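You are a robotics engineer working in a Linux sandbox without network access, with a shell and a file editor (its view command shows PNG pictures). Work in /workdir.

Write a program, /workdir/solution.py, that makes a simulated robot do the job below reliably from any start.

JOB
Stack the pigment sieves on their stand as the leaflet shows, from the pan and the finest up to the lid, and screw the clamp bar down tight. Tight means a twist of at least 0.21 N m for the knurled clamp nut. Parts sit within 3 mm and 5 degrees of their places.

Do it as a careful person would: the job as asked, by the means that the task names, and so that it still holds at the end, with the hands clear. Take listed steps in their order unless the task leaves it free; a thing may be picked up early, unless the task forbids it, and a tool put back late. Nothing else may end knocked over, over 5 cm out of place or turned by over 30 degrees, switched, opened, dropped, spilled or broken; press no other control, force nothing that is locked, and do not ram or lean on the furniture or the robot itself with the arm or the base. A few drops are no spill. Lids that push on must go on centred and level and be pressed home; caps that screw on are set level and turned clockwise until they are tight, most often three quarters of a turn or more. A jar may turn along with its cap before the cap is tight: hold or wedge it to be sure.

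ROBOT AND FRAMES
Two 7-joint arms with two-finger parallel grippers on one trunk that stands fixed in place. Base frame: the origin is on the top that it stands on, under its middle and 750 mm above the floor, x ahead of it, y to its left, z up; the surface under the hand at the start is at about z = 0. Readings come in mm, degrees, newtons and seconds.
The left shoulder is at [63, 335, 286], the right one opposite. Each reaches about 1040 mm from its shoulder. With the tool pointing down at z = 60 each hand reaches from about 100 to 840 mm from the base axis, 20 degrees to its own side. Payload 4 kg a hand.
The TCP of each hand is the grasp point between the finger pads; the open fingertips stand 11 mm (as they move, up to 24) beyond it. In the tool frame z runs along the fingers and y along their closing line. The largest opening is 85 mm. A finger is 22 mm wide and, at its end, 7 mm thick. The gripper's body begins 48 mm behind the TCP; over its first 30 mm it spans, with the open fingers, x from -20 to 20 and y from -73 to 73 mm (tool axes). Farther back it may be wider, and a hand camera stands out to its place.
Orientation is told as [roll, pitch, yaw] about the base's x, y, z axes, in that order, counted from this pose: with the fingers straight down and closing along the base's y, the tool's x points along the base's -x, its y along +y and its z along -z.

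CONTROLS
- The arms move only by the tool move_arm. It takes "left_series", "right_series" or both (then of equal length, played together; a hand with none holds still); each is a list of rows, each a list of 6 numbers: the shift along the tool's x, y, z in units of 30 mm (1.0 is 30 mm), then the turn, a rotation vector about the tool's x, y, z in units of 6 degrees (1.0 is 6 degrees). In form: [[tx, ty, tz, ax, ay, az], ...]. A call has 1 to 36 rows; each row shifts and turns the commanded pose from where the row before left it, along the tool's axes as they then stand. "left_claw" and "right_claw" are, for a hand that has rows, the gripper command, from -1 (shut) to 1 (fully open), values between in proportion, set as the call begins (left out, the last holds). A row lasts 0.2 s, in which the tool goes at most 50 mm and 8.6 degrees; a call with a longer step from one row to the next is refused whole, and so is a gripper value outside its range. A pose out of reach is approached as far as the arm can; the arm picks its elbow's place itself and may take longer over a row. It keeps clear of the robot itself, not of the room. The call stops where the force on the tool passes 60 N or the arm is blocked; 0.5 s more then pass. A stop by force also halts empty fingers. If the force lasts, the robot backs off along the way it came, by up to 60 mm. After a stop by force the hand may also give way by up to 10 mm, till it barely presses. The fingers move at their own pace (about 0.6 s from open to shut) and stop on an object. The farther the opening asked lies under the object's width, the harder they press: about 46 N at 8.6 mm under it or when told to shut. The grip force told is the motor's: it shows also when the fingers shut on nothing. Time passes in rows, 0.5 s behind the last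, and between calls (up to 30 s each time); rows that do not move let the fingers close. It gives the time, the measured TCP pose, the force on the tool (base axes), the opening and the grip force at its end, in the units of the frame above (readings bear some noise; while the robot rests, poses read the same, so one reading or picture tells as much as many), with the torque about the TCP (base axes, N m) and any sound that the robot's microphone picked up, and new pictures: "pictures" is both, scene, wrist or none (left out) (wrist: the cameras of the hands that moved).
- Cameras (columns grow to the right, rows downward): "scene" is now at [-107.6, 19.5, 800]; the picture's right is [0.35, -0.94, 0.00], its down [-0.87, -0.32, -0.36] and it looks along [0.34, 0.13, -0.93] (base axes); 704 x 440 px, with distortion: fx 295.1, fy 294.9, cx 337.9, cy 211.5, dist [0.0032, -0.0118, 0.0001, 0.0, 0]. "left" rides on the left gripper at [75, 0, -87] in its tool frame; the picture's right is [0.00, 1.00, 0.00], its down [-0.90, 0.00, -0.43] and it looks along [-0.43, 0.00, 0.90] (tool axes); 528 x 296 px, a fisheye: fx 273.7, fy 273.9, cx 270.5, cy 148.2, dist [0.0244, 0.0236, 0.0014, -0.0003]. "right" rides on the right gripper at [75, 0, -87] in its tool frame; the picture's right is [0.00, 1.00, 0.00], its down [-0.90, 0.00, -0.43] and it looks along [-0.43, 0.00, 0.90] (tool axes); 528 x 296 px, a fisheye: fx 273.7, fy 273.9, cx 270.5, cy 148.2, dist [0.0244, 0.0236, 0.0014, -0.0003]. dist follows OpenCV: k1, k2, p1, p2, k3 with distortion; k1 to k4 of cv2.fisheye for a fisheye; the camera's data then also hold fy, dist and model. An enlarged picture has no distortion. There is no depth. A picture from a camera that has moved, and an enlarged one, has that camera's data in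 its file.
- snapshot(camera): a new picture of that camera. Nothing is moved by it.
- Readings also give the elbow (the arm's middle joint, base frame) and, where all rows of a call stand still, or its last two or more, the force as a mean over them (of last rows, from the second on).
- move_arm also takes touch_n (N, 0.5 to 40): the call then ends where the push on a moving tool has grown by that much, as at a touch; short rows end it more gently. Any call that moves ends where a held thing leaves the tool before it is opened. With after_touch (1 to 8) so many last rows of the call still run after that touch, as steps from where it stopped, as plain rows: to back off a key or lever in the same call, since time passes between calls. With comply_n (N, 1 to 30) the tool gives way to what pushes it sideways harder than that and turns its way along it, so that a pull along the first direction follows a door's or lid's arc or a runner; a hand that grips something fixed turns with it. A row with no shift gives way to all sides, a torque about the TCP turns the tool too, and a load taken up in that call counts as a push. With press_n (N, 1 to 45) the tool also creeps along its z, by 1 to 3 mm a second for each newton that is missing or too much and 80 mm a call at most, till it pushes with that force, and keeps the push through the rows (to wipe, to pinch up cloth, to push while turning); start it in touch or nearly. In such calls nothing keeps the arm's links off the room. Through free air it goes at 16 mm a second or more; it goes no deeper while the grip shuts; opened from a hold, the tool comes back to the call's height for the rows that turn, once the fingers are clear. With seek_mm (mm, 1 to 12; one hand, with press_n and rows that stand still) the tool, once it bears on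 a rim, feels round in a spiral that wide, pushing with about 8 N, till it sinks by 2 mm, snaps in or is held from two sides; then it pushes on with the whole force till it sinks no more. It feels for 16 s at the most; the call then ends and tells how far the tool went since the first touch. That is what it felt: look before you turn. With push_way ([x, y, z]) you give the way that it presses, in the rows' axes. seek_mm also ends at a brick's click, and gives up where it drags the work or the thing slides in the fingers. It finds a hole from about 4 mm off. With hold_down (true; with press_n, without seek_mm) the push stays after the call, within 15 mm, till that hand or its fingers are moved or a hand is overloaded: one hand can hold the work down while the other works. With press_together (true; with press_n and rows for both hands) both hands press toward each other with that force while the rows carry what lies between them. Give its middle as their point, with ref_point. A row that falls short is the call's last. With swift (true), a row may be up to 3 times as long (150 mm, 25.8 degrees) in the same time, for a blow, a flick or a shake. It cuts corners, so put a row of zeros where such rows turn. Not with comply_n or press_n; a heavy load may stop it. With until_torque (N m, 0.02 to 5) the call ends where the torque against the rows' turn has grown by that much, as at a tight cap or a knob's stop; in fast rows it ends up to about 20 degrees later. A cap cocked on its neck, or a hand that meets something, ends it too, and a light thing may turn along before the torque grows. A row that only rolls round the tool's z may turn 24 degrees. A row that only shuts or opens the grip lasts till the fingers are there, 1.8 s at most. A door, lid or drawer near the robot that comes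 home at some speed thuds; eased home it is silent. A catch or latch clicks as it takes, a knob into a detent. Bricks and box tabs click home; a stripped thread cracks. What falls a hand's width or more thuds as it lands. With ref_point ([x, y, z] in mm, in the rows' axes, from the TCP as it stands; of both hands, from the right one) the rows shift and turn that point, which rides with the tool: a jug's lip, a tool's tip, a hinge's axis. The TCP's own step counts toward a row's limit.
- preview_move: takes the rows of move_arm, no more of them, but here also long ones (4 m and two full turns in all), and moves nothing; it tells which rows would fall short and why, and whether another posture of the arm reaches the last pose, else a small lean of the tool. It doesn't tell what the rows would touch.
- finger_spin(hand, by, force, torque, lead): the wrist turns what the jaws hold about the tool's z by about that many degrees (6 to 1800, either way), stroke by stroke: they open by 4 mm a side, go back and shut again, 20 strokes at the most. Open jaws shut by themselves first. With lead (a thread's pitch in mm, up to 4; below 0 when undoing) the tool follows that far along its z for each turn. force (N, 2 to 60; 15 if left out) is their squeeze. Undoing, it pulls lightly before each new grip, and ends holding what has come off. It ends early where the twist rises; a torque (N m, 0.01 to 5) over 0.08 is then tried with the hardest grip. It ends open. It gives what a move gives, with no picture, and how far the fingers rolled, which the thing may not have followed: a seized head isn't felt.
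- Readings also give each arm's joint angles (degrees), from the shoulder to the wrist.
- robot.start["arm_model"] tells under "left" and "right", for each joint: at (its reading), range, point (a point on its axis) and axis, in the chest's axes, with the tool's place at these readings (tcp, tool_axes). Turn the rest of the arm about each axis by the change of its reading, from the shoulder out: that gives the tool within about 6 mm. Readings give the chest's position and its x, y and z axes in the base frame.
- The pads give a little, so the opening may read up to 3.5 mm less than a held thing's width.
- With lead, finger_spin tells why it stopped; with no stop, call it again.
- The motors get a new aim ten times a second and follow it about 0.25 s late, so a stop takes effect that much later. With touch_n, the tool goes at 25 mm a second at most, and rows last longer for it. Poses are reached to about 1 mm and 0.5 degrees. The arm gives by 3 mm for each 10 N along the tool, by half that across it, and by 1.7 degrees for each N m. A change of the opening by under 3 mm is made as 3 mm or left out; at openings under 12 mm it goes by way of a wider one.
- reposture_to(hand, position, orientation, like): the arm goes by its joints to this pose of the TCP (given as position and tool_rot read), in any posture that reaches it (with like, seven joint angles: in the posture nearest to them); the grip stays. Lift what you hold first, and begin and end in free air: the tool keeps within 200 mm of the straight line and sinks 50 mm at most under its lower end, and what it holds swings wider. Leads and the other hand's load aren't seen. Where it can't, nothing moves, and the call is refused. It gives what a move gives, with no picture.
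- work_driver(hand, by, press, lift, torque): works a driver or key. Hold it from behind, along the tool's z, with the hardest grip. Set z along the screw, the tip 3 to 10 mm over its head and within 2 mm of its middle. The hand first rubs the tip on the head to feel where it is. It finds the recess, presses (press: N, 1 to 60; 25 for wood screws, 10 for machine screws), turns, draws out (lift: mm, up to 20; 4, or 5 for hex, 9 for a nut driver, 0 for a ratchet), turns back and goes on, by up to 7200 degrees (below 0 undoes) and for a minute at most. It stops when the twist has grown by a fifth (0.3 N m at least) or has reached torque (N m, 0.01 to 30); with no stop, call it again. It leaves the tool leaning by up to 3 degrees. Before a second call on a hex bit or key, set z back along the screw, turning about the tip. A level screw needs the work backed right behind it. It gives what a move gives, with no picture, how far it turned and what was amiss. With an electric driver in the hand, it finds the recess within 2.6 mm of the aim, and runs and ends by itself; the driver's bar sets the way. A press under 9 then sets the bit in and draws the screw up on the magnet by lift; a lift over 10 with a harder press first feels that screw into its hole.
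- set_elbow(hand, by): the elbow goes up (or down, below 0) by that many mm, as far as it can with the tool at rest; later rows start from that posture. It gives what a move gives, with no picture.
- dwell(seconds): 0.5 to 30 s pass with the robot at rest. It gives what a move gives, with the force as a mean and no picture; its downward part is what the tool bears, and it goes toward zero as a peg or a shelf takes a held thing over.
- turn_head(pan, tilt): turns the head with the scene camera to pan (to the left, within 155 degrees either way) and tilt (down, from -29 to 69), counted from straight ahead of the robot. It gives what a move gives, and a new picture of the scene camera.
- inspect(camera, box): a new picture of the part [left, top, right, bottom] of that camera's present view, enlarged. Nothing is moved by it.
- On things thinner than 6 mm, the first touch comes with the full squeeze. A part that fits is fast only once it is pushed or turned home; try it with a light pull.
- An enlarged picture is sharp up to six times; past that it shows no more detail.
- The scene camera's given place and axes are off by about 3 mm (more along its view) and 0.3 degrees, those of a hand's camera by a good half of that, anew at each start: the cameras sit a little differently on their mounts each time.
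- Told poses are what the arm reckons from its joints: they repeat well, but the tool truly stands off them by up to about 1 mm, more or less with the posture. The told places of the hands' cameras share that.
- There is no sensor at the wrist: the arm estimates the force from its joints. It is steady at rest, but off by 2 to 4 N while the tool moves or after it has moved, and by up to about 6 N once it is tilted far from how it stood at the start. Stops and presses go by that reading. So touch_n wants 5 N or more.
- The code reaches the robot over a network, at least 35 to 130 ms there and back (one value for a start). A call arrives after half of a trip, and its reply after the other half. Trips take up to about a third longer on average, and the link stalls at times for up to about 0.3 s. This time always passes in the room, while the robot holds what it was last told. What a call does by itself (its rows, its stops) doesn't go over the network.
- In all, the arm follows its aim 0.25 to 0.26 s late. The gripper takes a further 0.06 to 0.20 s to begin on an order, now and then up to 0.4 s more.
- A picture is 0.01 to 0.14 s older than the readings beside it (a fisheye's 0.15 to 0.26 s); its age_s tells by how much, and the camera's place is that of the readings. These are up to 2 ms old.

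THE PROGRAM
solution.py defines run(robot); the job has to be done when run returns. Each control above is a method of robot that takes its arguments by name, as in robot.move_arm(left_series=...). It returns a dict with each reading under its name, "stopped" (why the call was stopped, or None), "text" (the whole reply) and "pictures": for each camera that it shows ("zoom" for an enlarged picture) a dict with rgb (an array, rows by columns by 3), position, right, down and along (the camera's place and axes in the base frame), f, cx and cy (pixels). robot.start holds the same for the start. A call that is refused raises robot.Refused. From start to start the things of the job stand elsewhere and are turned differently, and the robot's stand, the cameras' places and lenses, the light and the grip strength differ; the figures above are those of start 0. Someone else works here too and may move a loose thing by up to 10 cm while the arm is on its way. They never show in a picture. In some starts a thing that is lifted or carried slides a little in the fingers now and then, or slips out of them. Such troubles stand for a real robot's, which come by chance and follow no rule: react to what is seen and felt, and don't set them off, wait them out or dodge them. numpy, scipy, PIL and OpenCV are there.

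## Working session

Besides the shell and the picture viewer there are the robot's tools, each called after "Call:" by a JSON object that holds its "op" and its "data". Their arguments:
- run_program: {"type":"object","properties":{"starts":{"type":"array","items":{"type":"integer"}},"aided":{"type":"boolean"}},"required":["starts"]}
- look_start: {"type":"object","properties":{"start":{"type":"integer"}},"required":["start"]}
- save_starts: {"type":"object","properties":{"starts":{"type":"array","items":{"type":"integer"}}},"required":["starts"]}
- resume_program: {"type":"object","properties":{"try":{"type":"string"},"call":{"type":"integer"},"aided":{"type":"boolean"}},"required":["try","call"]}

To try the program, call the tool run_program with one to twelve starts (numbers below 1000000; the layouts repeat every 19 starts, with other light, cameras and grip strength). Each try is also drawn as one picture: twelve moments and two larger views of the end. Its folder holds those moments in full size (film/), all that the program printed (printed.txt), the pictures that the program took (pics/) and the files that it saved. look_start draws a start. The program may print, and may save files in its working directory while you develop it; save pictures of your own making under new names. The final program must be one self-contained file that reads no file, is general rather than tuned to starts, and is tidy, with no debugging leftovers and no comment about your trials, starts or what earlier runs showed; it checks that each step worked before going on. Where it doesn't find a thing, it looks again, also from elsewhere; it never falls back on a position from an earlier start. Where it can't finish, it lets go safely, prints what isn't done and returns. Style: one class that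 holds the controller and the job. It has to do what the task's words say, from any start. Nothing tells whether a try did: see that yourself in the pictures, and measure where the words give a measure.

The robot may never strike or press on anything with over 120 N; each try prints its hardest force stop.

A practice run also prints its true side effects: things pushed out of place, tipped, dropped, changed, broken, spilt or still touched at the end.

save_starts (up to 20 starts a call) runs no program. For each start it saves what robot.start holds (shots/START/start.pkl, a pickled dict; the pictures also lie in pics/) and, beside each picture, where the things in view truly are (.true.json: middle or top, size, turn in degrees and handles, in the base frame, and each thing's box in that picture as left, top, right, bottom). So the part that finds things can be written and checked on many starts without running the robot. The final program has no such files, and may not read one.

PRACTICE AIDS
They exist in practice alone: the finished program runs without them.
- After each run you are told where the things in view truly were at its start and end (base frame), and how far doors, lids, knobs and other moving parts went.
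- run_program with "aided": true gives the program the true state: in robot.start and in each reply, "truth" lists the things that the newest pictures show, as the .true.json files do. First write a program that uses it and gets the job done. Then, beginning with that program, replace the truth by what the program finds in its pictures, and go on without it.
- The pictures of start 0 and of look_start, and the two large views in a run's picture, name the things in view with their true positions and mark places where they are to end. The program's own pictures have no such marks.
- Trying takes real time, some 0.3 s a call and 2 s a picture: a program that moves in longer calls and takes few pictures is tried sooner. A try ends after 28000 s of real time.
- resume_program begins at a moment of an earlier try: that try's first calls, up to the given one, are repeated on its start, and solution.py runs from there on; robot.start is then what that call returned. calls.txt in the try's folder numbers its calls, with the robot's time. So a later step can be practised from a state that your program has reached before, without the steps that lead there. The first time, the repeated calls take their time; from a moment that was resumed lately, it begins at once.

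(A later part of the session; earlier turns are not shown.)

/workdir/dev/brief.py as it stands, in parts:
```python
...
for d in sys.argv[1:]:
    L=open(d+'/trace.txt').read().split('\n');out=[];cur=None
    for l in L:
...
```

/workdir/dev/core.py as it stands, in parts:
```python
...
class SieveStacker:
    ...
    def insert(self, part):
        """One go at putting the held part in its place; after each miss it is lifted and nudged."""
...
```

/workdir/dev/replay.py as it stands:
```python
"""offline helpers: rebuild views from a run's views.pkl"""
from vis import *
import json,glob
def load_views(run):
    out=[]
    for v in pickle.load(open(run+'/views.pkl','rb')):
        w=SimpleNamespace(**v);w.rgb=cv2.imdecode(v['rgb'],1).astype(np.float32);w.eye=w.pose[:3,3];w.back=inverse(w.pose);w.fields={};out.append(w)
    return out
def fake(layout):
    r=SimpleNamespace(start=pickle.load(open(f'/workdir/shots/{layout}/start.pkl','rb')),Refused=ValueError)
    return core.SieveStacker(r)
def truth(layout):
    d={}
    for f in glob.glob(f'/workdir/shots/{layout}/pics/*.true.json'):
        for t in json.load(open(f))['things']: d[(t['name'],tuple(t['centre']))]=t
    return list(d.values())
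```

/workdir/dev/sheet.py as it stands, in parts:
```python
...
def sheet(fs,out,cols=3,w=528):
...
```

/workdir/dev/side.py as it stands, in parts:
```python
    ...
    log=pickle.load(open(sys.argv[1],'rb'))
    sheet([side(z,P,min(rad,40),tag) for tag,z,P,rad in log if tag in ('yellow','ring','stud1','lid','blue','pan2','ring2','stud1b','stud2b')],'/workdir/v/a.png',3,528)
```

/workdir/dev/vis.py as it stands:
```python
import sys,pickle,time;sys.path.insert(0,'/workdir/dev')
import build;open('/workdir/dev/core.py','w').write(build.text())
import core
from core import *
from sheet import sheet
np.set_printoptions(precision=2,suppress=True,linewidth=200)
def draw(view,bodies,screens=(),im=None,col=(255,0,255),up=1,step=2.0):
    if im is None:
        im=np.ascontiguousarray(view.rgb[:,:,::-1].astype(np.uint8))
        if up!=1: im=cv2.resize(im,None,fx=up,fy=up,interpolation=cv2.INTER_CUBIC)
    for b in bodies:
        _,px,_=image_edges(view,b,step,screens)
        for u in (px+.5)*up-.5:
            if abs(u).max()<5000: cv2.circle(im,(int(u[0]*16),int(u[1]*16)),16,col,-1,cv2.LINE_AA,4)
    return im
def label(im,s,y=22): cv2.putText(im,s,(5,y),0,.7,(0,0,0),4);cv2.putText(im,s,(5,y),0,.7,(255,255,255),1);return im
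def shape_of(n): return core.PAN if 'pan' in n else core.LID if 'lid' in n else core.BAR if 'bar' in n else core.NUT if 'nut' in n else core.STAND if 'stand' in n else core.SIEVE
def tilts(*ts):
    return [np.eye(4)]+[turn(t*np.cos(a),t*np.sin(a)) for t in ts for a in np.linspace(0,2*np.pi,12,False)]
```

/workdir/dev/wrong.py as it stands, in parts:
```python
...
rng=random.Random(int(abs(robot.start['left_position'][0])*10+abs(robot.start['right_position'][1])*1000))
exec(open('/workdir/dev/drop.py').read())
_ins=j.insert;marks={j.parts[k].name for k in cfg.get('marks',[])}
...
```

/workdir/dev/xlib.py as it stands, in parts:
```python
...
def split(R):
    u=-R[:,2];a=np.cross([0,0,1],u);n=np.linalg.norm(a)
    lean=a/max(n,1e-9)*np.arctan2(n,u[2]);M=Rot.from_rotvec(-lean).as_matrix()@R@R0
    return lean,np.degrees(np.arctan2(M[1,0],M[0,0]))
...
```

Call:
{"op": "run_program", "data": {"starts": [232,234,235,236,237,239,240,241,243,246,238,230]}}

```text
start 232: the program ran to its end; ended at 918 s after 397 calls; force stops 0; side effects: none; picture: runs/028_start232/film.png
truly, at the start (base frame, mm): steel pan middle [354.0, -88.0, 27.0], turned 51.0 degrees; blue test sieve middle [183.0, 298.0, 21.0], turned 52.0 degrees; green test sieve middle [296.0, -192.0, 25.0], turned -36.0 degrees; yellow test sieve middle [454.0, 47.0, 25.0], turned -109.0 degrees; orange test sieve middle [291.0, -306.0, 25.0], turned 58.0 degrees; red test sieve middle [297.0, 206.0, 25.0], turned 38.0 degrees; sieve lid middle [186.0, 208.0, 19.0], turned 138.0 degrees; clamp bar middle [183.0, -9.0, 15.0], turned -55.0 degrees; knurled clamp nut middle [381.0, -183.0, 18.0], turned -70.0 degrees; knurled clamp nut middle [207.0, -277.0, 18.0], turned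 -36.0 degrees; pigment sieves leaflet middle [657.0, 36.0, 133.0], turned -77.0 degrees; sieve stand middle [330.0, 50.0, 110.0], turned -90.0 degrees; pigment sieves work board middle [345.0, 50.0, 5.0], turned -90.0 degrees
truly, at the end (base frame, mm): steel pan middle [331.0, 50.0, 41.0], turned 32.0 degrees; blue test sieve middle [331.0, 50.0, 65.0], turned 20.0 degrees; green test sieve middle [330.0, 50.0, 86.0], turned -16.0 degrees; yellow test sieve middle [330.0, 49.0, 108.0], turned -125.0 degrees; orange test sieve middle [330.0, 49.0, 130.0], turned 114.0 degrees; red test sieve middle [330.0, 49.0, 152.0], turned 21.0 degrees; sieve lid middle [330.0, 49.0, 171.0], turned 123.0 degrees; clamp bar middle [330.0, 51.0, 190.0], turned -90.0 degrees; knurled clamp nut middle [330.0, -10.0, 203.0], turned -67.0 degrees; knurled clamp nut middle [330.0, 110.0, 203.0], turned -20.0 degrees; wet room sliding door middle [559.0, -773.0, 311.0], slid to 1060.0 (shut 0.0, open 1060.0)
truly, parts that move: wet room sliding door slides from 0 (shut) to 1060 (open) mm: 1060 at the start, 1060 to 1060 on the way, 1060 at the end
The sieves are stacked and both clamp nuts are tight.

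start 234: the program ran to its end; ended at 817 s after 338 calls; force stops 0; side effects: none; picture: runs/028_start234/film.png
truly, at the start (base frame, mm): steel pan middle [400.0, 67.0, 27.0], turned 129.0 degrees; blue test sieve middle [612.0, -257.0, 25.0], turned -119.0 degrees; green test sieve middle [634.0, 285.0, 25.0], turned -21.0 degrees; yellow test sieve middle [392.0, -116.0, 25.0], turned 67.0 degrees; orange test sieve middle [644.0, 14.0, 25.0], turned -61.0 degrees; red test sieve middle [426.0, -233.0, 25.0], turned -180.0 degrees; sieve lid middle [411.0, -333.0, 22.0], turned 58.0 degrees; clamp bar middle [670.0, 151.0, 13.0], turned -70.0 degrees; knurled clamp nut middle [526.0, 183.0, 18.0], turned -14.0 degrees; knurled clamp nut middle [440.0, 253.0, 18.0], turned 37.0 degrees; sieve stand middle [520.0, 0.0, 110.0], turned 90.0 degrees; pigment sieves leaflet middle [203.0, -15.0, 133.0], turned 87.0 degrees; pigment sieves work board middle [505.0, 0.0, 5.0], turned 90.0 degrees
truly, at the end (base frame, mm): steel pan middle [520.0, 0.0, 41.0], turned 143.0 degrees; blue test sieve middle [520.0, 0.0, 65.0], turned -86.0 degrees; green test sieve middle [520.0, 0.0, 86.0], turned -61.0 degrees; yellow test sieve middle [520.0, -1.0, 108.0], turned 78.0 degrees; orange test sieve middle [520.0, 0.0, 130.0], turned -72.0 degrees; red test sieve middle [520.0, 0.0, 152.0], turned -161.0 degrees; sieve lid middle [520.0, 0.0, 171.0], turned 96.0 degrees; clamp bar middle [520.0, 0.0, 190.0], turned -90.0 degrees; knurled clamp nut middle [520.0, 60.0, 203.0], turned -44.0 degrees; knurled clamp nut middle [520.0, -60.0, 203.0], turned -5.0 degrees
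The sieves are stacked and both clamp nuts are tight.

start 235: the program ran to its end; ended at 928 s after 405 calls; force stops 0; side effects: none; picture: runs/028_start235/film.png
truly, at the start (base frame, mm): steel pan middle [434.0, 141.0, 27.0], turned 107.0 degrees; blue test sieve middle [298.0, 401.0, 25.0], turned -48.0 degrees; green test sieve middle [320.0, -216.0, 23.0], turned -96.0 degrees; yellow test sieve middle [457.0, 246.0, 25.0], turned -57.0 degrees; orange test sieve middle [409.0, -156.0, 25.0], turned -72.0 degrees; red test sieve middle [457.0, 378.0, 25.0], turned 146.0 degrees; sieve lid middle [240.0, 300.0, 22.0], turned -54.0 degrees; clamp bar middle [184.0, 174.0, 15.0], turned 11.0 degrees; knurled clamp nut middle [227.0, 34.0, 18.0], turned 80.0 degrees; knurled clamp nut middle [183.0, -115.0, 9.0], turned 152.0 degrees; pigment sieves leaflet middle [647.0, 175.0, 133.0], turned -92.0 degrees; sieve stand middle [330.0, 150.0, 110.0], turned -90.0 degrees; pigment sieves work board middle [345.0, 150.0, 5.0], turned -90.0 degrees
truly, at the end (base frame, mm): steel pan middle [330.0, 150.0, 41.0], turned 110.0 degrees; blue test sieve middle [330.0, 150.0, 65.0], turned -109.0 degrees; green test sieve middle [330.0, 150.0, 86.0], turned -105.0 degrees; yellow test sieve middle [330.0, 151.0, 108.0], turned -83.0 degrees; orange test sieve middle [330.0, 150.0, 130.0], turned -40.0 degrees; red test sieve middle [331.0, 150.0, 152.0], turned 112.0 degrees; sieve lid middle [331.0, 150.0, 171.0], turned -95.0 degrees; clamp bar middle [330.0, 150.0, 190.0], turned -90.0 degrees; knurled clamp nut middle [330.0, 210.0, 203.0], turned 97.0 degrees; knurled clamp nut middle [330.0, 90.0, 203.0], turned 170.0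 degrees; wet room sliding door middle [560.0, -673.0, 311.0], slid to 1060.0 (shut 0.0, open 1060.0); pigment sieves leaflet middle [647.0, 175.0, 133.0], turned -92.0 degrees
truly, parts that move: wet room sliding door slides from 0 (shut) to 1060 (open) mm: 1060 at the start, 1060 to 1060 on the way, 1060 at the end
The sieves are stacked and both clamp nuts are tight.

start 236: the program ran to its end; ended at 892 s after 388 calls; force stops 0; side effects: none; picture: runs/028_start236/film.png
truly, at the start (base frame, mm): steel pan middle [442.0, -43.0, 27.0], turned 32.0 degrees; blue test sieve middle [185.0, 443.0, 21.0], turned 73.0 degrees; green test sieve middle [228.0, -167.0, 25.0], turned 48.0 degrees; yellow test sieve middle [440.0, 259.0, 25.0], turned -14.0 degrees; orange test sieve middle [467.0, -218.0, 22.0], turned -3.0 degrees; red test sieve middle [348.0, 436.0, 25.0], turned 39.0 degrees; sieve lid middle [197.0, 236.0, 22.0], turned 85.0 degrees; clamp bar middle [189.0, 55.0, 15.0], turned 67.0 degrees; knurled clamp nut middle [398.0, -124.0, 18.0], turned -23.0 degrees; knurled clamp nut middle [338.0, -190.0, 18.0], turned -166.0 degrees; sieve stand middle [330.0, 150.0, 110.0], turned -90.0 degrees; pigment sieves leaflet middle [656.0, 167.0, 133.0], turned -89.0 degrees; pigment sieves work board middle [345.0, 150.0, 5.0], turned -90.0 degrees; wet room sliding door middle [559.0, -673.0, 311.0], slid to 1060.0 (shut 0.0, open 1060.0)
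truly, at the end (base frame, mm): steel pan middle [330.0, 150.0, 41.0], turned 39.0 degrees; blue test sieve middle [330.0, 150.0, 65.0], turned 17.0 degrees; green test sieve middle [331.0, 149.0, 86.0], turned 78.0 degrees; yellow test sieve middle [330.0, 149.0, 108.0], turned -41.0 degrees; orange test sieve middle [331.0, 150.0, 130.0], turned 135.0 degrees; red test sieve middle [331.0, 150.0, 152.0], turned -9.0 degrees; sieve lid middle [331.0, 150.0, 171.0], turned 113.0 degrees; clamp bar middle [330.0, 150.0, 190.0], turned 90.0 degrees; knurled clamp nut middle [330.0, 90.0, 203.0], turned -8.0 degrees; knurled clamp nut middle [330.0, 210.0, 203.0], turned -134.0 degrees; wet room sliding door middle [559.0, -673.0, 311.0], slid to 1060.0 (shut 0.0, open 1060.0); pigment sieves leaflet middle [656.0, 167.0, 133.0], turned -89.0 degrees
truly, parts that move: wet room sliding door slides from 0 (shut) to 1060 (open) mm: 1060 at the start, 1060 to 1060 on the way, 1060 at the end
The sieves are stacked and both clamp nuts are tight.

start 237: the program ran to its end; ended at 907 s after 409 calls; force stops 0; side effects: none; picture: runs/028_start237/film.png
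truly, at the start (base frame, mm): steel pan middle [398.0, 106.0, 27.0], turned 6.0 degrees; blue test sieve middle [610.0, -305.0, 25.0], turned -103.0 degrees; green test sieve middle [666.0, 304.0, 21.0], turned 147.0 degrees; yellow test sieve middle [444.0, -129.0, 25.0], turned 11.0 degrees; orange test sieve middle [663.0, 97.0, 22.0], turned 152.0 degrees; red test sieve middle [519.0, -295.0, 25.0], turned -111.0 degrees; sieve lid middle [618.0, -202.0, 22.0], turned -121.0 degrees; clamp bar middle [648.0, -41.0, 17.0], turned 116.0 degrees; knurled clamp nut middle [630.0, 178.0, 18.0], turned -106.0 degrees; knurled clamp nut middle [340.0, 271.0, 14.0], turned -85.0 degrees; sieve stand middle [520.0, 0.0, 110.0], turned 90.0 degrees; pigment sieves work board middle [505.0, 0.0, 5.0], turned 90.0 degrees; pigment sieves leaflet middle [195.0, 40.0, 133.0], turned 90.0 degrees
truly, at the end (base frame, mm): steel pan middle [520.0, -1.0, 41.0], turned 4.0 degrees; blue test sieve middle [521.0, -1.0, 65.0], turned -59.0 degrees; green test sieve middle [521.0, 0.0, 86.0], turned 105.0 degrees; yellow test sieve middle [521.0, 0.0, 108.0], turned 53.0 degrees; orange test sieve middle [521.0, 0.0, 130.0], turned 110.0 degrees; red test sieve middle [520.0, 0.0, 152.0], turned -73.0 degrees; sieve lid middle [520.0, 0.0, 171.0], turned -102.0 degrees; clamp bar middle [520.0, 0.0, 190.0], turned 90.0 degrees; knurled clamp nut middle [520.0, -60.0, 203.0], turned -145.0 degrees; knurled clamp nut middle [520.0, 60.0, 203.0], turned -125.0 degrees
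The sieves are stacked and both clamp nuts are tight.

start 239: the program ran to its end; ended at 926 s after 374 calls; force stops 0; side effects: none; picture: runs/028_start239/film.png
truly, at the start (base frame, mm): steel pan middle [415.0, 82.0, 27.0], turned -103.0 degrees; blue test sieve middle [615.0, -249.0, 25.0], turned -123.0 degrees; green test sieve middle [671.0, 188.0, 20.0], turned 169.0 degrees; yellow test sieve middle [403.0, -53.0, 25.0], turned -138.0 degrees; orange test sieve middle [392.0, 340.0, 25.0], turned 57.0 degrees; red test sieve middle [384.0, -171.0, 25.0], turned 78.0 degrees; sieve lid middle [445.0, -265.0, 20.0], turned 22.0 degrees; clamp bar middle [656.0, -46.0, 16.0], turned 47.0 degrees; knurled clamp nut middle [505.0, 337.0, 18.0], turned 72.0 degrees; knurled clamp nut middle [550.0, 434.0, 18.0], turned 105.0 degrees; pigment sieves leaflet middle [212.0, 21.0, 133.0], turned 96.0 degrees; sieve stand middle [520.0, 100.0, 110.0], turned 90.0 degrees; pigment sieves work board middle [505.0, 100.0, 5.0], turned 90.0 degrees
truly, at the end (base frame, mm): steel pan middle [520.0, 100.0, 41.0], turned -85.0 degrees; blue test sieve middle [520.0, 100.0, 65.0], turned -59.0 degrees; green test sieve middle [520.0, 100.0, 86.0], turned 123.0 degrees; yellow test sieve middle [521.0, 100.0, 108.0], turned -138.0 degrees; orange test sieve middle [521.0, 100.0, 130.0], turned 19.0 degrees; red test sieve middle [521.0, 100.0, 152.0], turned 92.0 degrees; sieve lid middle [521.0, 100.0, 171.0], turned 156.0 degrees; clamp bar middle [520.0, 101.0, 190.0], turned 90.0 degrees; knurled clamp nut middle [520.0, 40.0, 203.0], turned 25.0 degrees; knurled clamp nut middle [520.0, 160.0, 203.0], turned 50.0 degrees
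The sieves are stacked and both clamp nuts are tight.

start 240: the program ran to its end; ended at 800 s after 322 calls; force stops 0; side effects: none; picture: runs/028_start240/film.png
truly, at the start (base frame, mm): steel pan middle [402.0, 43.0, 27.0], turned 67.0 degrees; blue test sieve middle [618.0, -305.0, 25.0], turned 165.0 degrees; green test sieve middle [650.0, 271.0, 25.0], turned 110.0 degrees; yellow test sieve middle [485.0, -198.0, 25.0], turned -119.0 degrees; orange test sieve middle [555.0, 171.0, 25.0], turned -106.0 degrees; red test sieve middle [545.0, -385.0, 25.0], turned -92.0 degrees; sieve lid middle [394.0, -297.0, 22.0], turned 87.0 degrees; clamp bar middle [631.0, -151.0, 17.0], turned 90.0 degrees; knurled clamp nut middle [557.0, 321.0, 9.0], turned 153.0 degrees; knurled clamp nut middle [457.0, 325.0, 7.0], turned -85.0 degrees; sieve stand middle [520.0, -50.0, 110.0], turned 90.0 degrees; pigment sieves work board middle [505.0, -50.0, 5.0], turned 90.0 degrees; pigment sieves leaflet middle [220.0, 39.0, 133.0], turned 93.0 degrees
truly, at the end (base frame, mm): steel pan middle [519.0, -50.0, 41.0], turned 86.0 degrees; blue test sieve middle [520.0, -50.0, 65.0], turned -152.0 degrees; green test sieve middle [520.0, -50.0, 86.0], turned 74.0 degrees; yellow test sieve middle [520.0, -50.0, 108.0], turned -94.0 degrees; orange test sieve middle [519.0, -50.0, 130.0], turned -133.0 degrees; red test sieve middle [520.0, -50.0, 152.0], turned -52.0 degrees; sieve lid middle [519.0, -50.0, 171.0], turned 107.0 degrees; clamp bar middle [520.0, -49.0, 190.0], turned 90.0 degrees; knurled clamp nut middle [520.0, 10.0, 203.0], turned 12.0 degrees; knurled clamp nut middle [520.0, -110.0, 203.0], turned -45.0 degrees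; wet room sliding door middle [290.0, 773.0, 311.0], slid to 1060.0 (shut 0.0, open 1060.0)
truly, parts that move: wet room sliding door slides from 0 (shut) to 1060 (open) mm: 1060 at the start, 1060 to 1060 on the way, 1060 at the end
The sieves are stacked and both clamp nuts are tight.

start 241: the program ran to its end; ended at 961 s after 422 calls; force stops 0; side effects: none; picture: runs/028_start241/film.png
truly, at the start (base frame, mm): steel pan middle [414.0, -86.0, 27.0], turned 8.0 degrees; blue test sieve middle [224.0, 437.0, 25.0], turned -151.0 degrees; green test sieve middle [180.0, -237.0, 25.0], turned 105.0 degrees; yellow test sieve middle [323.0, 242.0, 25.0], turned 115.0 degrees; orange test sieve middle [214.0, -146.0, 25.0], turned 134.0 degrees; red test sieve middle [358.0, 452.0, 25.0], turned 150.0 degrees; sieve lid middle [196.0, 242.0, 22.0], turned 42.0 degrees; clamp bar middle [139.0, 106.0, 15.0], turned 124.0 degrees; knurled clamp nut middle [312.0, -225.0, 18.0], turned -112.0 degrees; knurled clamp nut middle [263.0, -39.0, 18.0], turned 2.0 degrees; pigment sieves leaflet middle [578.0, 150.0, 133.0], turned -89.0 degrees; sieve stand middle [280.0, 100.0, 110.0], turned -90.0 degrees; pigment sieves work board middle [295.0, 100.0, 5.0], turned -90.0 degrees
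truly, at the end (base frame, mm): steel pan middle [280.0, 100.0, 41.0], turned 0.0 degrees; blue test sieve middle [280.0, 100.0, 65.0], turned 117.0 degrees; green test sieve middle [280.0, 99.0, 86.0], turned 121.0 degrees; yellow test sieve middle [280.0, 100.0, 108.0], turned 76.0 degrees; orange test sieve middle [280.0, 100.0, 130.0], turned 163.0 degrees; red test sieve middle [280.0, 100.0, 152.0], turned 81.0 degrees; sieve lid middle [281.0, 100.0, 171.0], turned -71.0 degrees; clamp bar middle [280.0, 99.0, 190.0], turned 89.0 degrees; knurled clamp nut middle [280.0, 40.0, 203.0], turned -94.0 degrees; knurled clamp nut middle [280.0, 160.0, 203.0], turned 10.0 degrees; wet room sliding door middle [510.0, -723.0, 311.0], slid to 1060.0 (shut 0.0, open 1060.0); pigment sieves leaflet middle [578.0, 150.0, 133.0], turned -89.0 degrees
truly, parts that move: wet room sliding door slides from 0 (shut) to 1060 (open) mm: 1060 at the start, 1060 to 1060 on the way, 1060 at the end
The sieves are stacked and both clamp nuts are tight.

start 243: the program ran to its end; ended at 837 s after 342 calls; force stops 0; side effects: none; picture: runs/028_start243/film.png
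truly, at the start (base frame, mm): steel pan middle [516.0, 141.0, 27.0], turned 176.0 degrees; blue test sieve middle [688.0, -279.0, 14.0], turned -22.0 degrees; green test sieve middle [628.0, 203.0, 25.0], turned 107.0 degrees; yellow test sieve middle [421.0, -27.0, 25.0], turned -12.0 degrees; orange test sieve middle [513.0, 290.0, 25.0], turned 113.0 degrees; red test sieve middle [440.0, -420.0, 22.0], turned 167.0 degrees; sieve lid middle [537.0, -247.0, 22.0], turned -87.0 degrees; clamp bar middle [651.0, -32.0, 17.0], turned 126.0 degrees; knurled clamp nut middle [369.0, 221.0, 18.0], turned 74.0 degrees; knurled clamp nut middle [397.0, 293.0, 18.0], turned 27.0 degrees; pigment sieves leaflet middle [208.0, 10.0, 133.0], turned 96.0 degrees; sieve stand middle [520.0, -50.0, 110.0], turned 90.0 degrees; pigment sieves work board middle [505.0, -50.0, 5.0], turned 90.0 degrees; wet room sliding door middle [290.0, 773.0, 311.0], slid to 1060.0 (shut 0.0, open 1060.0)
truly, at the end (base frame, mm): steel pan middle [520.0, -50.0, 41.0], turned 166.0 degrees; blue test sieve middle [520.0, -51.0, 65.0], turned 9.0 degrees; green test sieve middle [521.0, -50.0, 86.0], turned 81.0 degrees; yellow test sieve middle [520.0, -50.0, 108.0], turned -34.0 degrees; orange test sieve middle [520.0, -50.0, 130.0], turned 81.0 degrees; red test sieve middle [520.0, -50.0, 152.0], turned -70.0 degrees; sieve lid middle [520.0, -51.0, 171.0], turned -69.0 degrees; clamp bar middle [520.0, -51.0, 190.0], turned -90.0 degrees; knurled clamp nut middle [520.0, -110.0, 203.0], turned 35.0 degrees; knurled clamp nut middle [520.0, 10.0, 203.0], turned -7.0 degrees; wet room sliding door middle [290.0, 773.0, 311.0], slid to 1060.0 (shut 0.0, open 1060.0)
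truly, parts that move: wet room sliding door slides from 0 (shut) to 1060 (open) mm: 1060 at the start, 1060 to 1060 on the way, 1060 at the end
The sieves are stacked and both clamp nuts are tight.

start 246: the program ran to its end; ended at 866 s after 370 calls; force stops 0; side effects: none; picture: runs/028_start246/film.png
truly, at the start (base frame, mm): steel pan middle [451.0, 29.0, 27.0], turned -80.0 degrees; blue test sieve middle [244.0, 416.0, 23.0], turned 95.0 degrees; green test sieve middle [510.0, -248.0, 20.0], turned 166.0 degrees; yellow test sieve middle [329.0, -101.0, 25.0], turned -131.0 degrees; orange test sieve middle [186.0, -169.0, 22.0], turned -53.0 degrees; red test sieve middle [434.0, 311.0, 25.0], turned 85.0 degrees; sieve lid middle [230.0, 253.0, 22.0], turned 93.0 degrees; clamp bar middle [184.0, 102.0, 15.0], turned -119.0 degrees; knurled clamp nut middle [208.0, -60.0, 18.0], turned -155.0 degrees; knurled clamp nut middle [343.0, -261.0, 18.0], turned -1.0 degrees; sieve stand middle [330.0, 50.0, 110.0], turned -90.0 degrees; pigment sieves work board middle [345.0, 50.0, 5.0], turned -90.0 degrees; pigment sieves leaflet middle [656.0, 89.0, 133.0], turned -99.0 degrees
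truly, at the end (base frame, mm): steel pan middle [330.0, 50.0, 41.0], turned -65.0 degrees; blue test sieve middle [330.0, 50.0, 65.0], turned -42.0 degrees; green test sieve middle [330.0, 49.0, 86.0], turned -143.0 degrees; yellow test sieve middle [330.0, 50.0, 108.0], turned -107.0 degrees; orange test sieve middle [330.0, 50.0, 130.0], turned -37.0 degrees; red test sieve middle [331.0, 50.0, 152.0], turned 44.0 degrees; sieve lid middle [331.0, 50.0, 171.0], turned 78.0 degrees; clamp bar middle [330.0, 49.0, 190.0], turned -90.0 degrees; knurled clamp nut middle [330.0, 110.0, 203.0], turned -164.0 degrees; knurled clamp nut middle [330.0, -10.0, 203.0], turned 21.0 degrees; wet room sliding door middle [559.0, -773.0, 311.0], slid to 1060.0 (shut 0.0, open 1060.0)
truly, parts that move: wet room sliding door slides from 0 (shut) to 1060 (open) mm: 1060 at the start, 1060 to 1060 on the way, 1060 at the end
The sieves are stacked and both clamp nuts are tight.

start 238: the program ran to its end; ended at 911 s after 400 calls; force stops 0; side effects: none; picture: runs/028_start238/film.png
truly, at the start (base frame, mm): steel pan middle [400.0, -105.0, 27.0], turned 104.0 degrees; blue test sieve middle [601.0, -416.0, 25.0], turned -141.0 degrees; green test sieve middle [667.0, 222.0, 21.0], turned -55.0 degrees; yellow test sieve middle [450.0, -239.0, 25.0], turned 146.0 degrees; orange test sieve middle [615.0, 108.0, 25.0], turned -36.0 degrees; red test sieve middle [598.0, -270.0, 25.0], turned -67.0 degrees; sieve lid middle [461.0, -470.0, 19.0], turned 163.0 degrees; clamp bar middle [663.0, -52.0, 15.0], turned -70.0 degrees; knurled clamp nut middle [553.0, 272.0, 9.0], turned -70.0 degrees; knurled clamp nut middle [409.0, 146.0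, 18.0], turned 126.0 degrees; pigment sieves leaflet middle [219.0, -27.0, 133.0], turned 92.0 degrees; sieve stand middle [520.0, -100.0, 110.0], turned 90.0 degrees; pigment sieves work board middle [505.0, -100.0, 5.0], turned 90.0 degrees
truly, at the end (base frame, mm): steel pan middle [520.0, -100.0, 41.0], turned 101.0 degrees; blue test sieve middle [521.0, -100.0, 65.0], turned -103.0 degrees; green test sieve middle [521.0, -99.0, 86.0], turned -101.0 degrees; yellow test sieve middle [520.0, -100.0, 108.0], turned 159.0 degrees; orange test sieve middle [520.0, -100.0, 130.0], turned -63.0 degrees; red test sieve middle [521.0, -100.0, 152.0], turned -47.0 degrees; sieve lid middle [521.0, -99.0, 171.0], turned -85.0 degrees; clamp bar middle [520.0, -101.0, 190.0], turned -91.0 degrees; knurled clamp nut middle [520.0, -40.0, 203.0], turned 141.0 degrees; knurled clamp nut middle [520.0, -160.0, 203.0], turned 75.0 degrees; wet room sliding door middle [290.0, 723.0, 311.0], slid to 1060.0 (shut 0.0, open 1060.0)
truly, parts that move: wet room sliding door slides from 0 (shut) to 1060 (open) mm: 1060 at the start, 1060 to 1060 on the way, 1060 at the end
The sieves are stacked and both clamp nuts are tight.

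start 230: the program ran to its end; ended at 825 s after 353 calls; force stops 0; side effects: none; picture: runs/028_start230/film.png
truly, at the start (base frame, mm): steel pan middle [387.0, 191.0, 27.0], turned 138.0 degrees; blue test sieve middle [599.0, -251.0, 25.0], turned 1.0 degrees; green test sieve middle [413.0, 343.0, 25.0], turned 39.0 degrees; yellow test sieve middle [397.0, 74.0, 25.0], turned -55.0 degrees; orange test sieve middle [663.0, -91.0, 22.0], turned 91.0 degrees; red test sieve middle [594.0, -180.0, 25.0], turned -82.0 degrees; sieve lid middle [509.0, -367.0, 20.0], turned -169.0 degrees; clamp bar middle [602.0, 1.0, 17.0], turned -89.0 degrees; knurled clamp nut middle [494.0, 353.0, 18.0], turned -162.0 degrees; knurled clamp nut middle [596.0, 274.0, 18.0], turned -126.0 degrees; sieve stand middle [520.0, 0.0, 110.0], turned 90.0 degrees; pigment sieves work board middle [505.0, 0.0, 5.0], turned 90.0 degrees; pigment sieves leaflet middle [198.0, -54.0, 133.0], turned 88.0 degrees
truly, at the end (base frame, mm): steel pan middle [520.0, 0.0, 41.0], turned 142.0 degrees; blue test sieve middle [520.0, 0.0, 65.0], turned -17.0 degrees; green test sieve middle [520.0, 0.0, 86.0], turned -4.0 degrees; yellow test sieve middle [520.0, 0.0, 108.0], turned -55.0 degrees; orange test sieve middle [521.0, 0.0, 130.0], turned 132.0 degrees; red test sieve middle [521.0, 0.0, 152.0], turned -55.0 degrees; sieve lid middle [521.0, -1.0, 171.0], turned -46.0 degrees; clamp bar middle [520.0, 1.0, 190.0], turned -91.0 degrees; knurled clamp nut middle [520.0, 60.0, 203.0], turned 174.0 degrees; knurled clamp nut middle [520.0, -60.0, 203.0], turned 179.0 degrees
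The sieves are stacked and both clamp nuts are tight.
```

```bash
cd /workdir; python3 dev/brief.py runs/028* | sed 's/ | The sieves are stacked and both clamp nuts are tight.//; s/ | [a-z]*: p f-\?[01] I f[789]\( short\)\? |/ |/g; s/ | [a-z]*: p f-\?[01] I f[789]\( short\)\? |/ |/g' | cut -c1-520
```

```text
028_start230 | yellow: p f0 I f9 | orange: p f0 DOWN f7 p f1 I f8 | bar: p f0 DOWN f4 p f-0 I f7 | first: p f-0 I f8 s900 s880 s393T t t t | second: p f-0 I f8 s910 s890 s363T t t t || 824.8 real 1783 s cpu 77 s
028_start232 DEV reposture DEV reposture | blue: p f2 DOWN f5 p f-2 I f7 | orange: p f0 DOWN f7 p f-1 I f9 | lid: p f-1 DOWN f6 p f0 I f8 | first: p f-0 I f8 s880 s880 s404T t t t | second: p f1 DOWN f6 p f1 I f7 s920 s890 s361T s1T t t t || 918.1 real 1970 s cpu 88 s
028_start234 | yellow: p f-0 I f8 | bar: p f-0 DOWN f5 p f-0 I f8 | first: p f0 I f9 s900 s880 s379T t t t | second: p f0 I f9 s910 s890 s363T t t t || 817.0 real 1782 s cpu 73 s
028_start235 | blue: p f-0 DOWN f8 p f0 I f8 | red: p f-0 I f9 | lid: p f-0 DOWN f6 p f1 I  short noway DROP@330.9 HUNT p f0 I f9 | bar: p p f-0 DOWN f4 p f-0 I f8 | first: p f-0 DOWN f5 p f0 I f8 s920 s900 s322T t t t | second: p f0 I f8 s880 s880 s415T t t t || 927.7 real 1981 s cpu 97 s
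028_start236 | pan: p p p f-0 I f8 | blue: HUNT p f0 DOWN f5 p f-0 I f8 | red: p f-0 I f8 | lid: p f0 DOWN  short noway DROP@334.8 HUNT p f0 DOWN f6 p f-0 I f8 | first: p f0 I f8 s920 s900 s311T t t t | second: p f-0 I f8 s890 s880 s404T t t t || 892.0 real 1913 s cpu 101 s
028_start237 | blue: p f-1  short DROP@125.6 HUNT p f-0 I f8 | green: p f-0 DOWN f9 p f-0 I f8 short | orange: p f-0 DOWN f7 p f0 I f8 | bar: p f-0 I f34 STAND I f9 | first: p f0 I f8 s900 s880 s378T t t t | second: p f-0 DOWN f4 p f-0 I f8 s910 s890 s363T t t t || 906.7 real 1947 s cpu 81 s
028_start238 | green: p f0 DOWN f8 p f-0 I f8 short | yellow: p f1  short DROP@206.4 HUNT p f0 I f8 | orange: p f0  short DROP@255.8 HUNT p f0 I f8 | bar: p f-1 DOWN f2 p f-0 I f8 | first: p f0 I f8 s930 s890 s321T s0T s1T t t t | second: p f-0 I f8 s890 s880 s404T t t t || 911.3 real 2028 s cpu 81 s
028_start239 DEV reposture | green: p f-1 DOWN f8 p f0 I f8 | lid: p f-0 I f7 short | bar: p f-1 DOWN f3 p f1 I f7 | first: p f0 I f8 s910 s890 s363T t t t | second: p f0 I f8 s920 s900 s351T s201T t s203T t t t || 926.2 real 2059 s cpu 74 s
028_start240 | green: p f-2 I f8 | lid: p f-0 I f8 | first: p p f-0 I f8 short s900 s880 s379T t t t | second: p f0 I f8 s900 s880 s379T t t t || 799.7 real 1770 s cpu 71 s
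028_start241 DEV reposture | blue: p p p f0 DOWN f7 p f1 I f7 | green: p f1 DOWN f7 p f0 I f8 | lid: p f0  short DROP@350.1 HUNT p f1 DOWN f7 p f-0 I f8 | bar: p f0 DOWN f4 p f-0 I f7 | first: p f1 I f8 s880 s880 s418T t t t | second: p f-0 I f7 s870 s870 s430T s0T t t t || 960.6 real 1986 s cpu 103 s
028_start243 | yellow: p f-0 I f8 short | bar: p f-0 I f7 | first: p f0 I f7 s890 s880 s379T s0T t t t | second: HUNT p f0 I f7 s900 s880 s378T t s1T t t t || 837.3 real 1887 s cpu 66 s
028_start246 | yellow: p f1 I f8 | orange: p f-0 DOWN f6 p f-0 I f9 | red: p DEV reposture f0 I f9 | lid: p f1 DOWN f6 p f1 I f8 | bar: p f0 DOWN f6 p f-0 I f8 | first: p f-0 I f8 s880 s880 s404T t t t | second: p f-0 I f8 s920 s890 s360T t t t || 865.9 real 1876 s cpu 82 s
```

View /workdir/runs/028_start238/film.png

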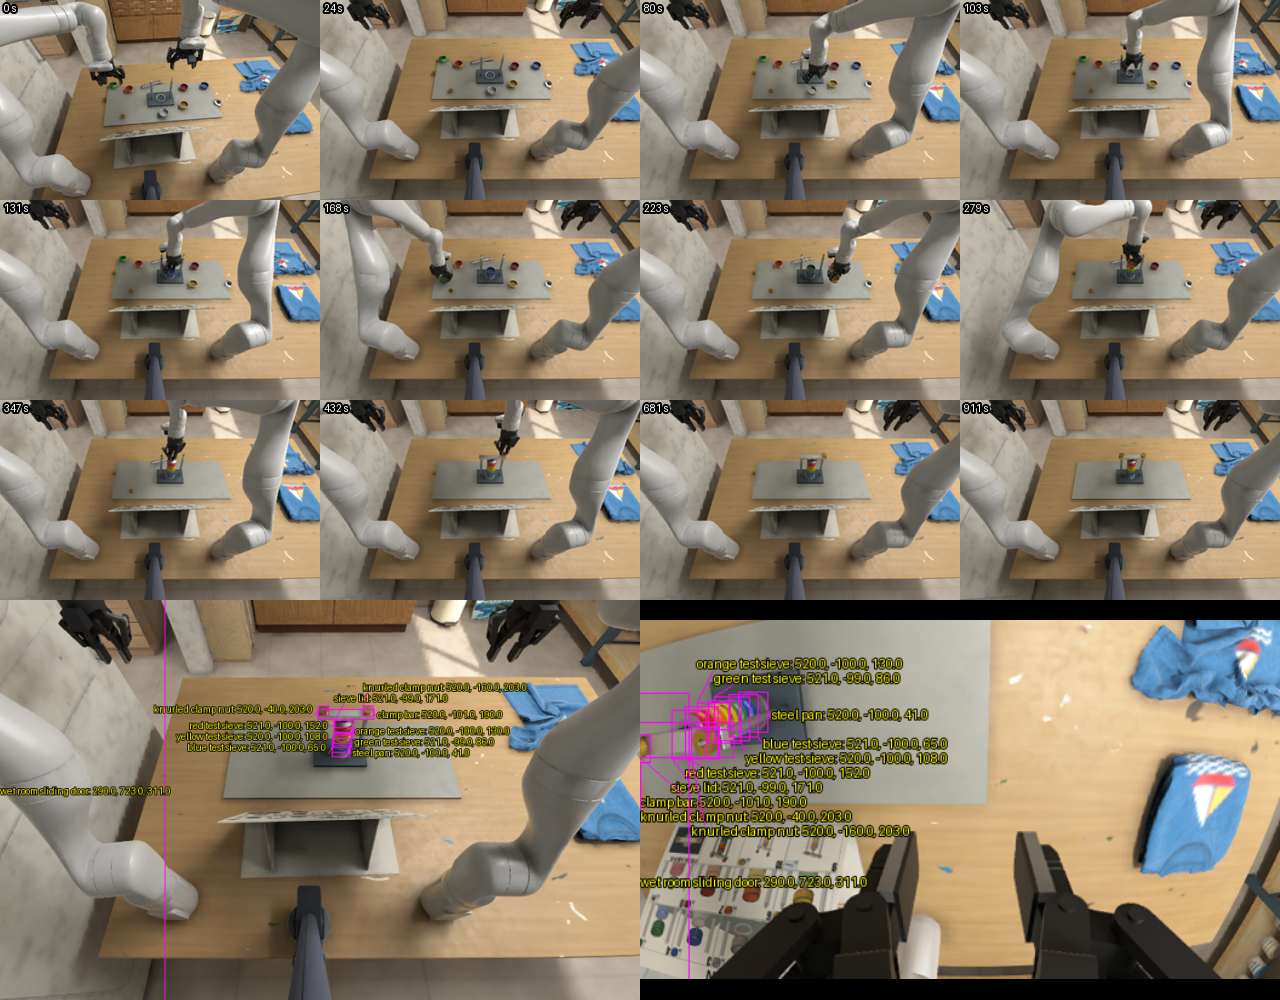

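```bash
cd /workdir/dev && cat > /tmp/lab.py <<'X'
import sys;sys.path.insert(0,'/workdir/dev')
from replay import *
import re
ims={}
for run in sorted(glob.glob('/workdir/runs/02[78]*')):
    L=int(run.split('start')[1])%19
    t=open(run+'/trace.txt').read();t=t[t.index('place red'):t.index('place lid')]
    n=int(re.findall(r'fit#(\d+) check_seat',t)[-1])
    v=[v for v in pickle.load(open(run+'/views.pkl','rb')) if v['n']==n][-1]
    im=cv2.imdecode(v['rgb'],1)[:,:,::-1];h,w=im.shape[:2]
    im=cv2.resize(np.ascontiguousarray(im[:int(.45*h),int(.25*w):int(.75*w)][::-1,::-1]),(300,270),interpolation=cv2.INTER_CUBIC);ims[L]=label(im,str(L))
sheet([ims[k] for k in sorted(ims)],'/workdir/v/a.png',5,300);print(sorted(ims))
X
OMP_NUM_THREADS=1 python3 /tmp/lab.py
```

```text
[0, 1, 2, 3, 4, 5, 6, 7, 8, 9, 10, 11, 12, 13, 14, 15, 16, 17, 18]
```

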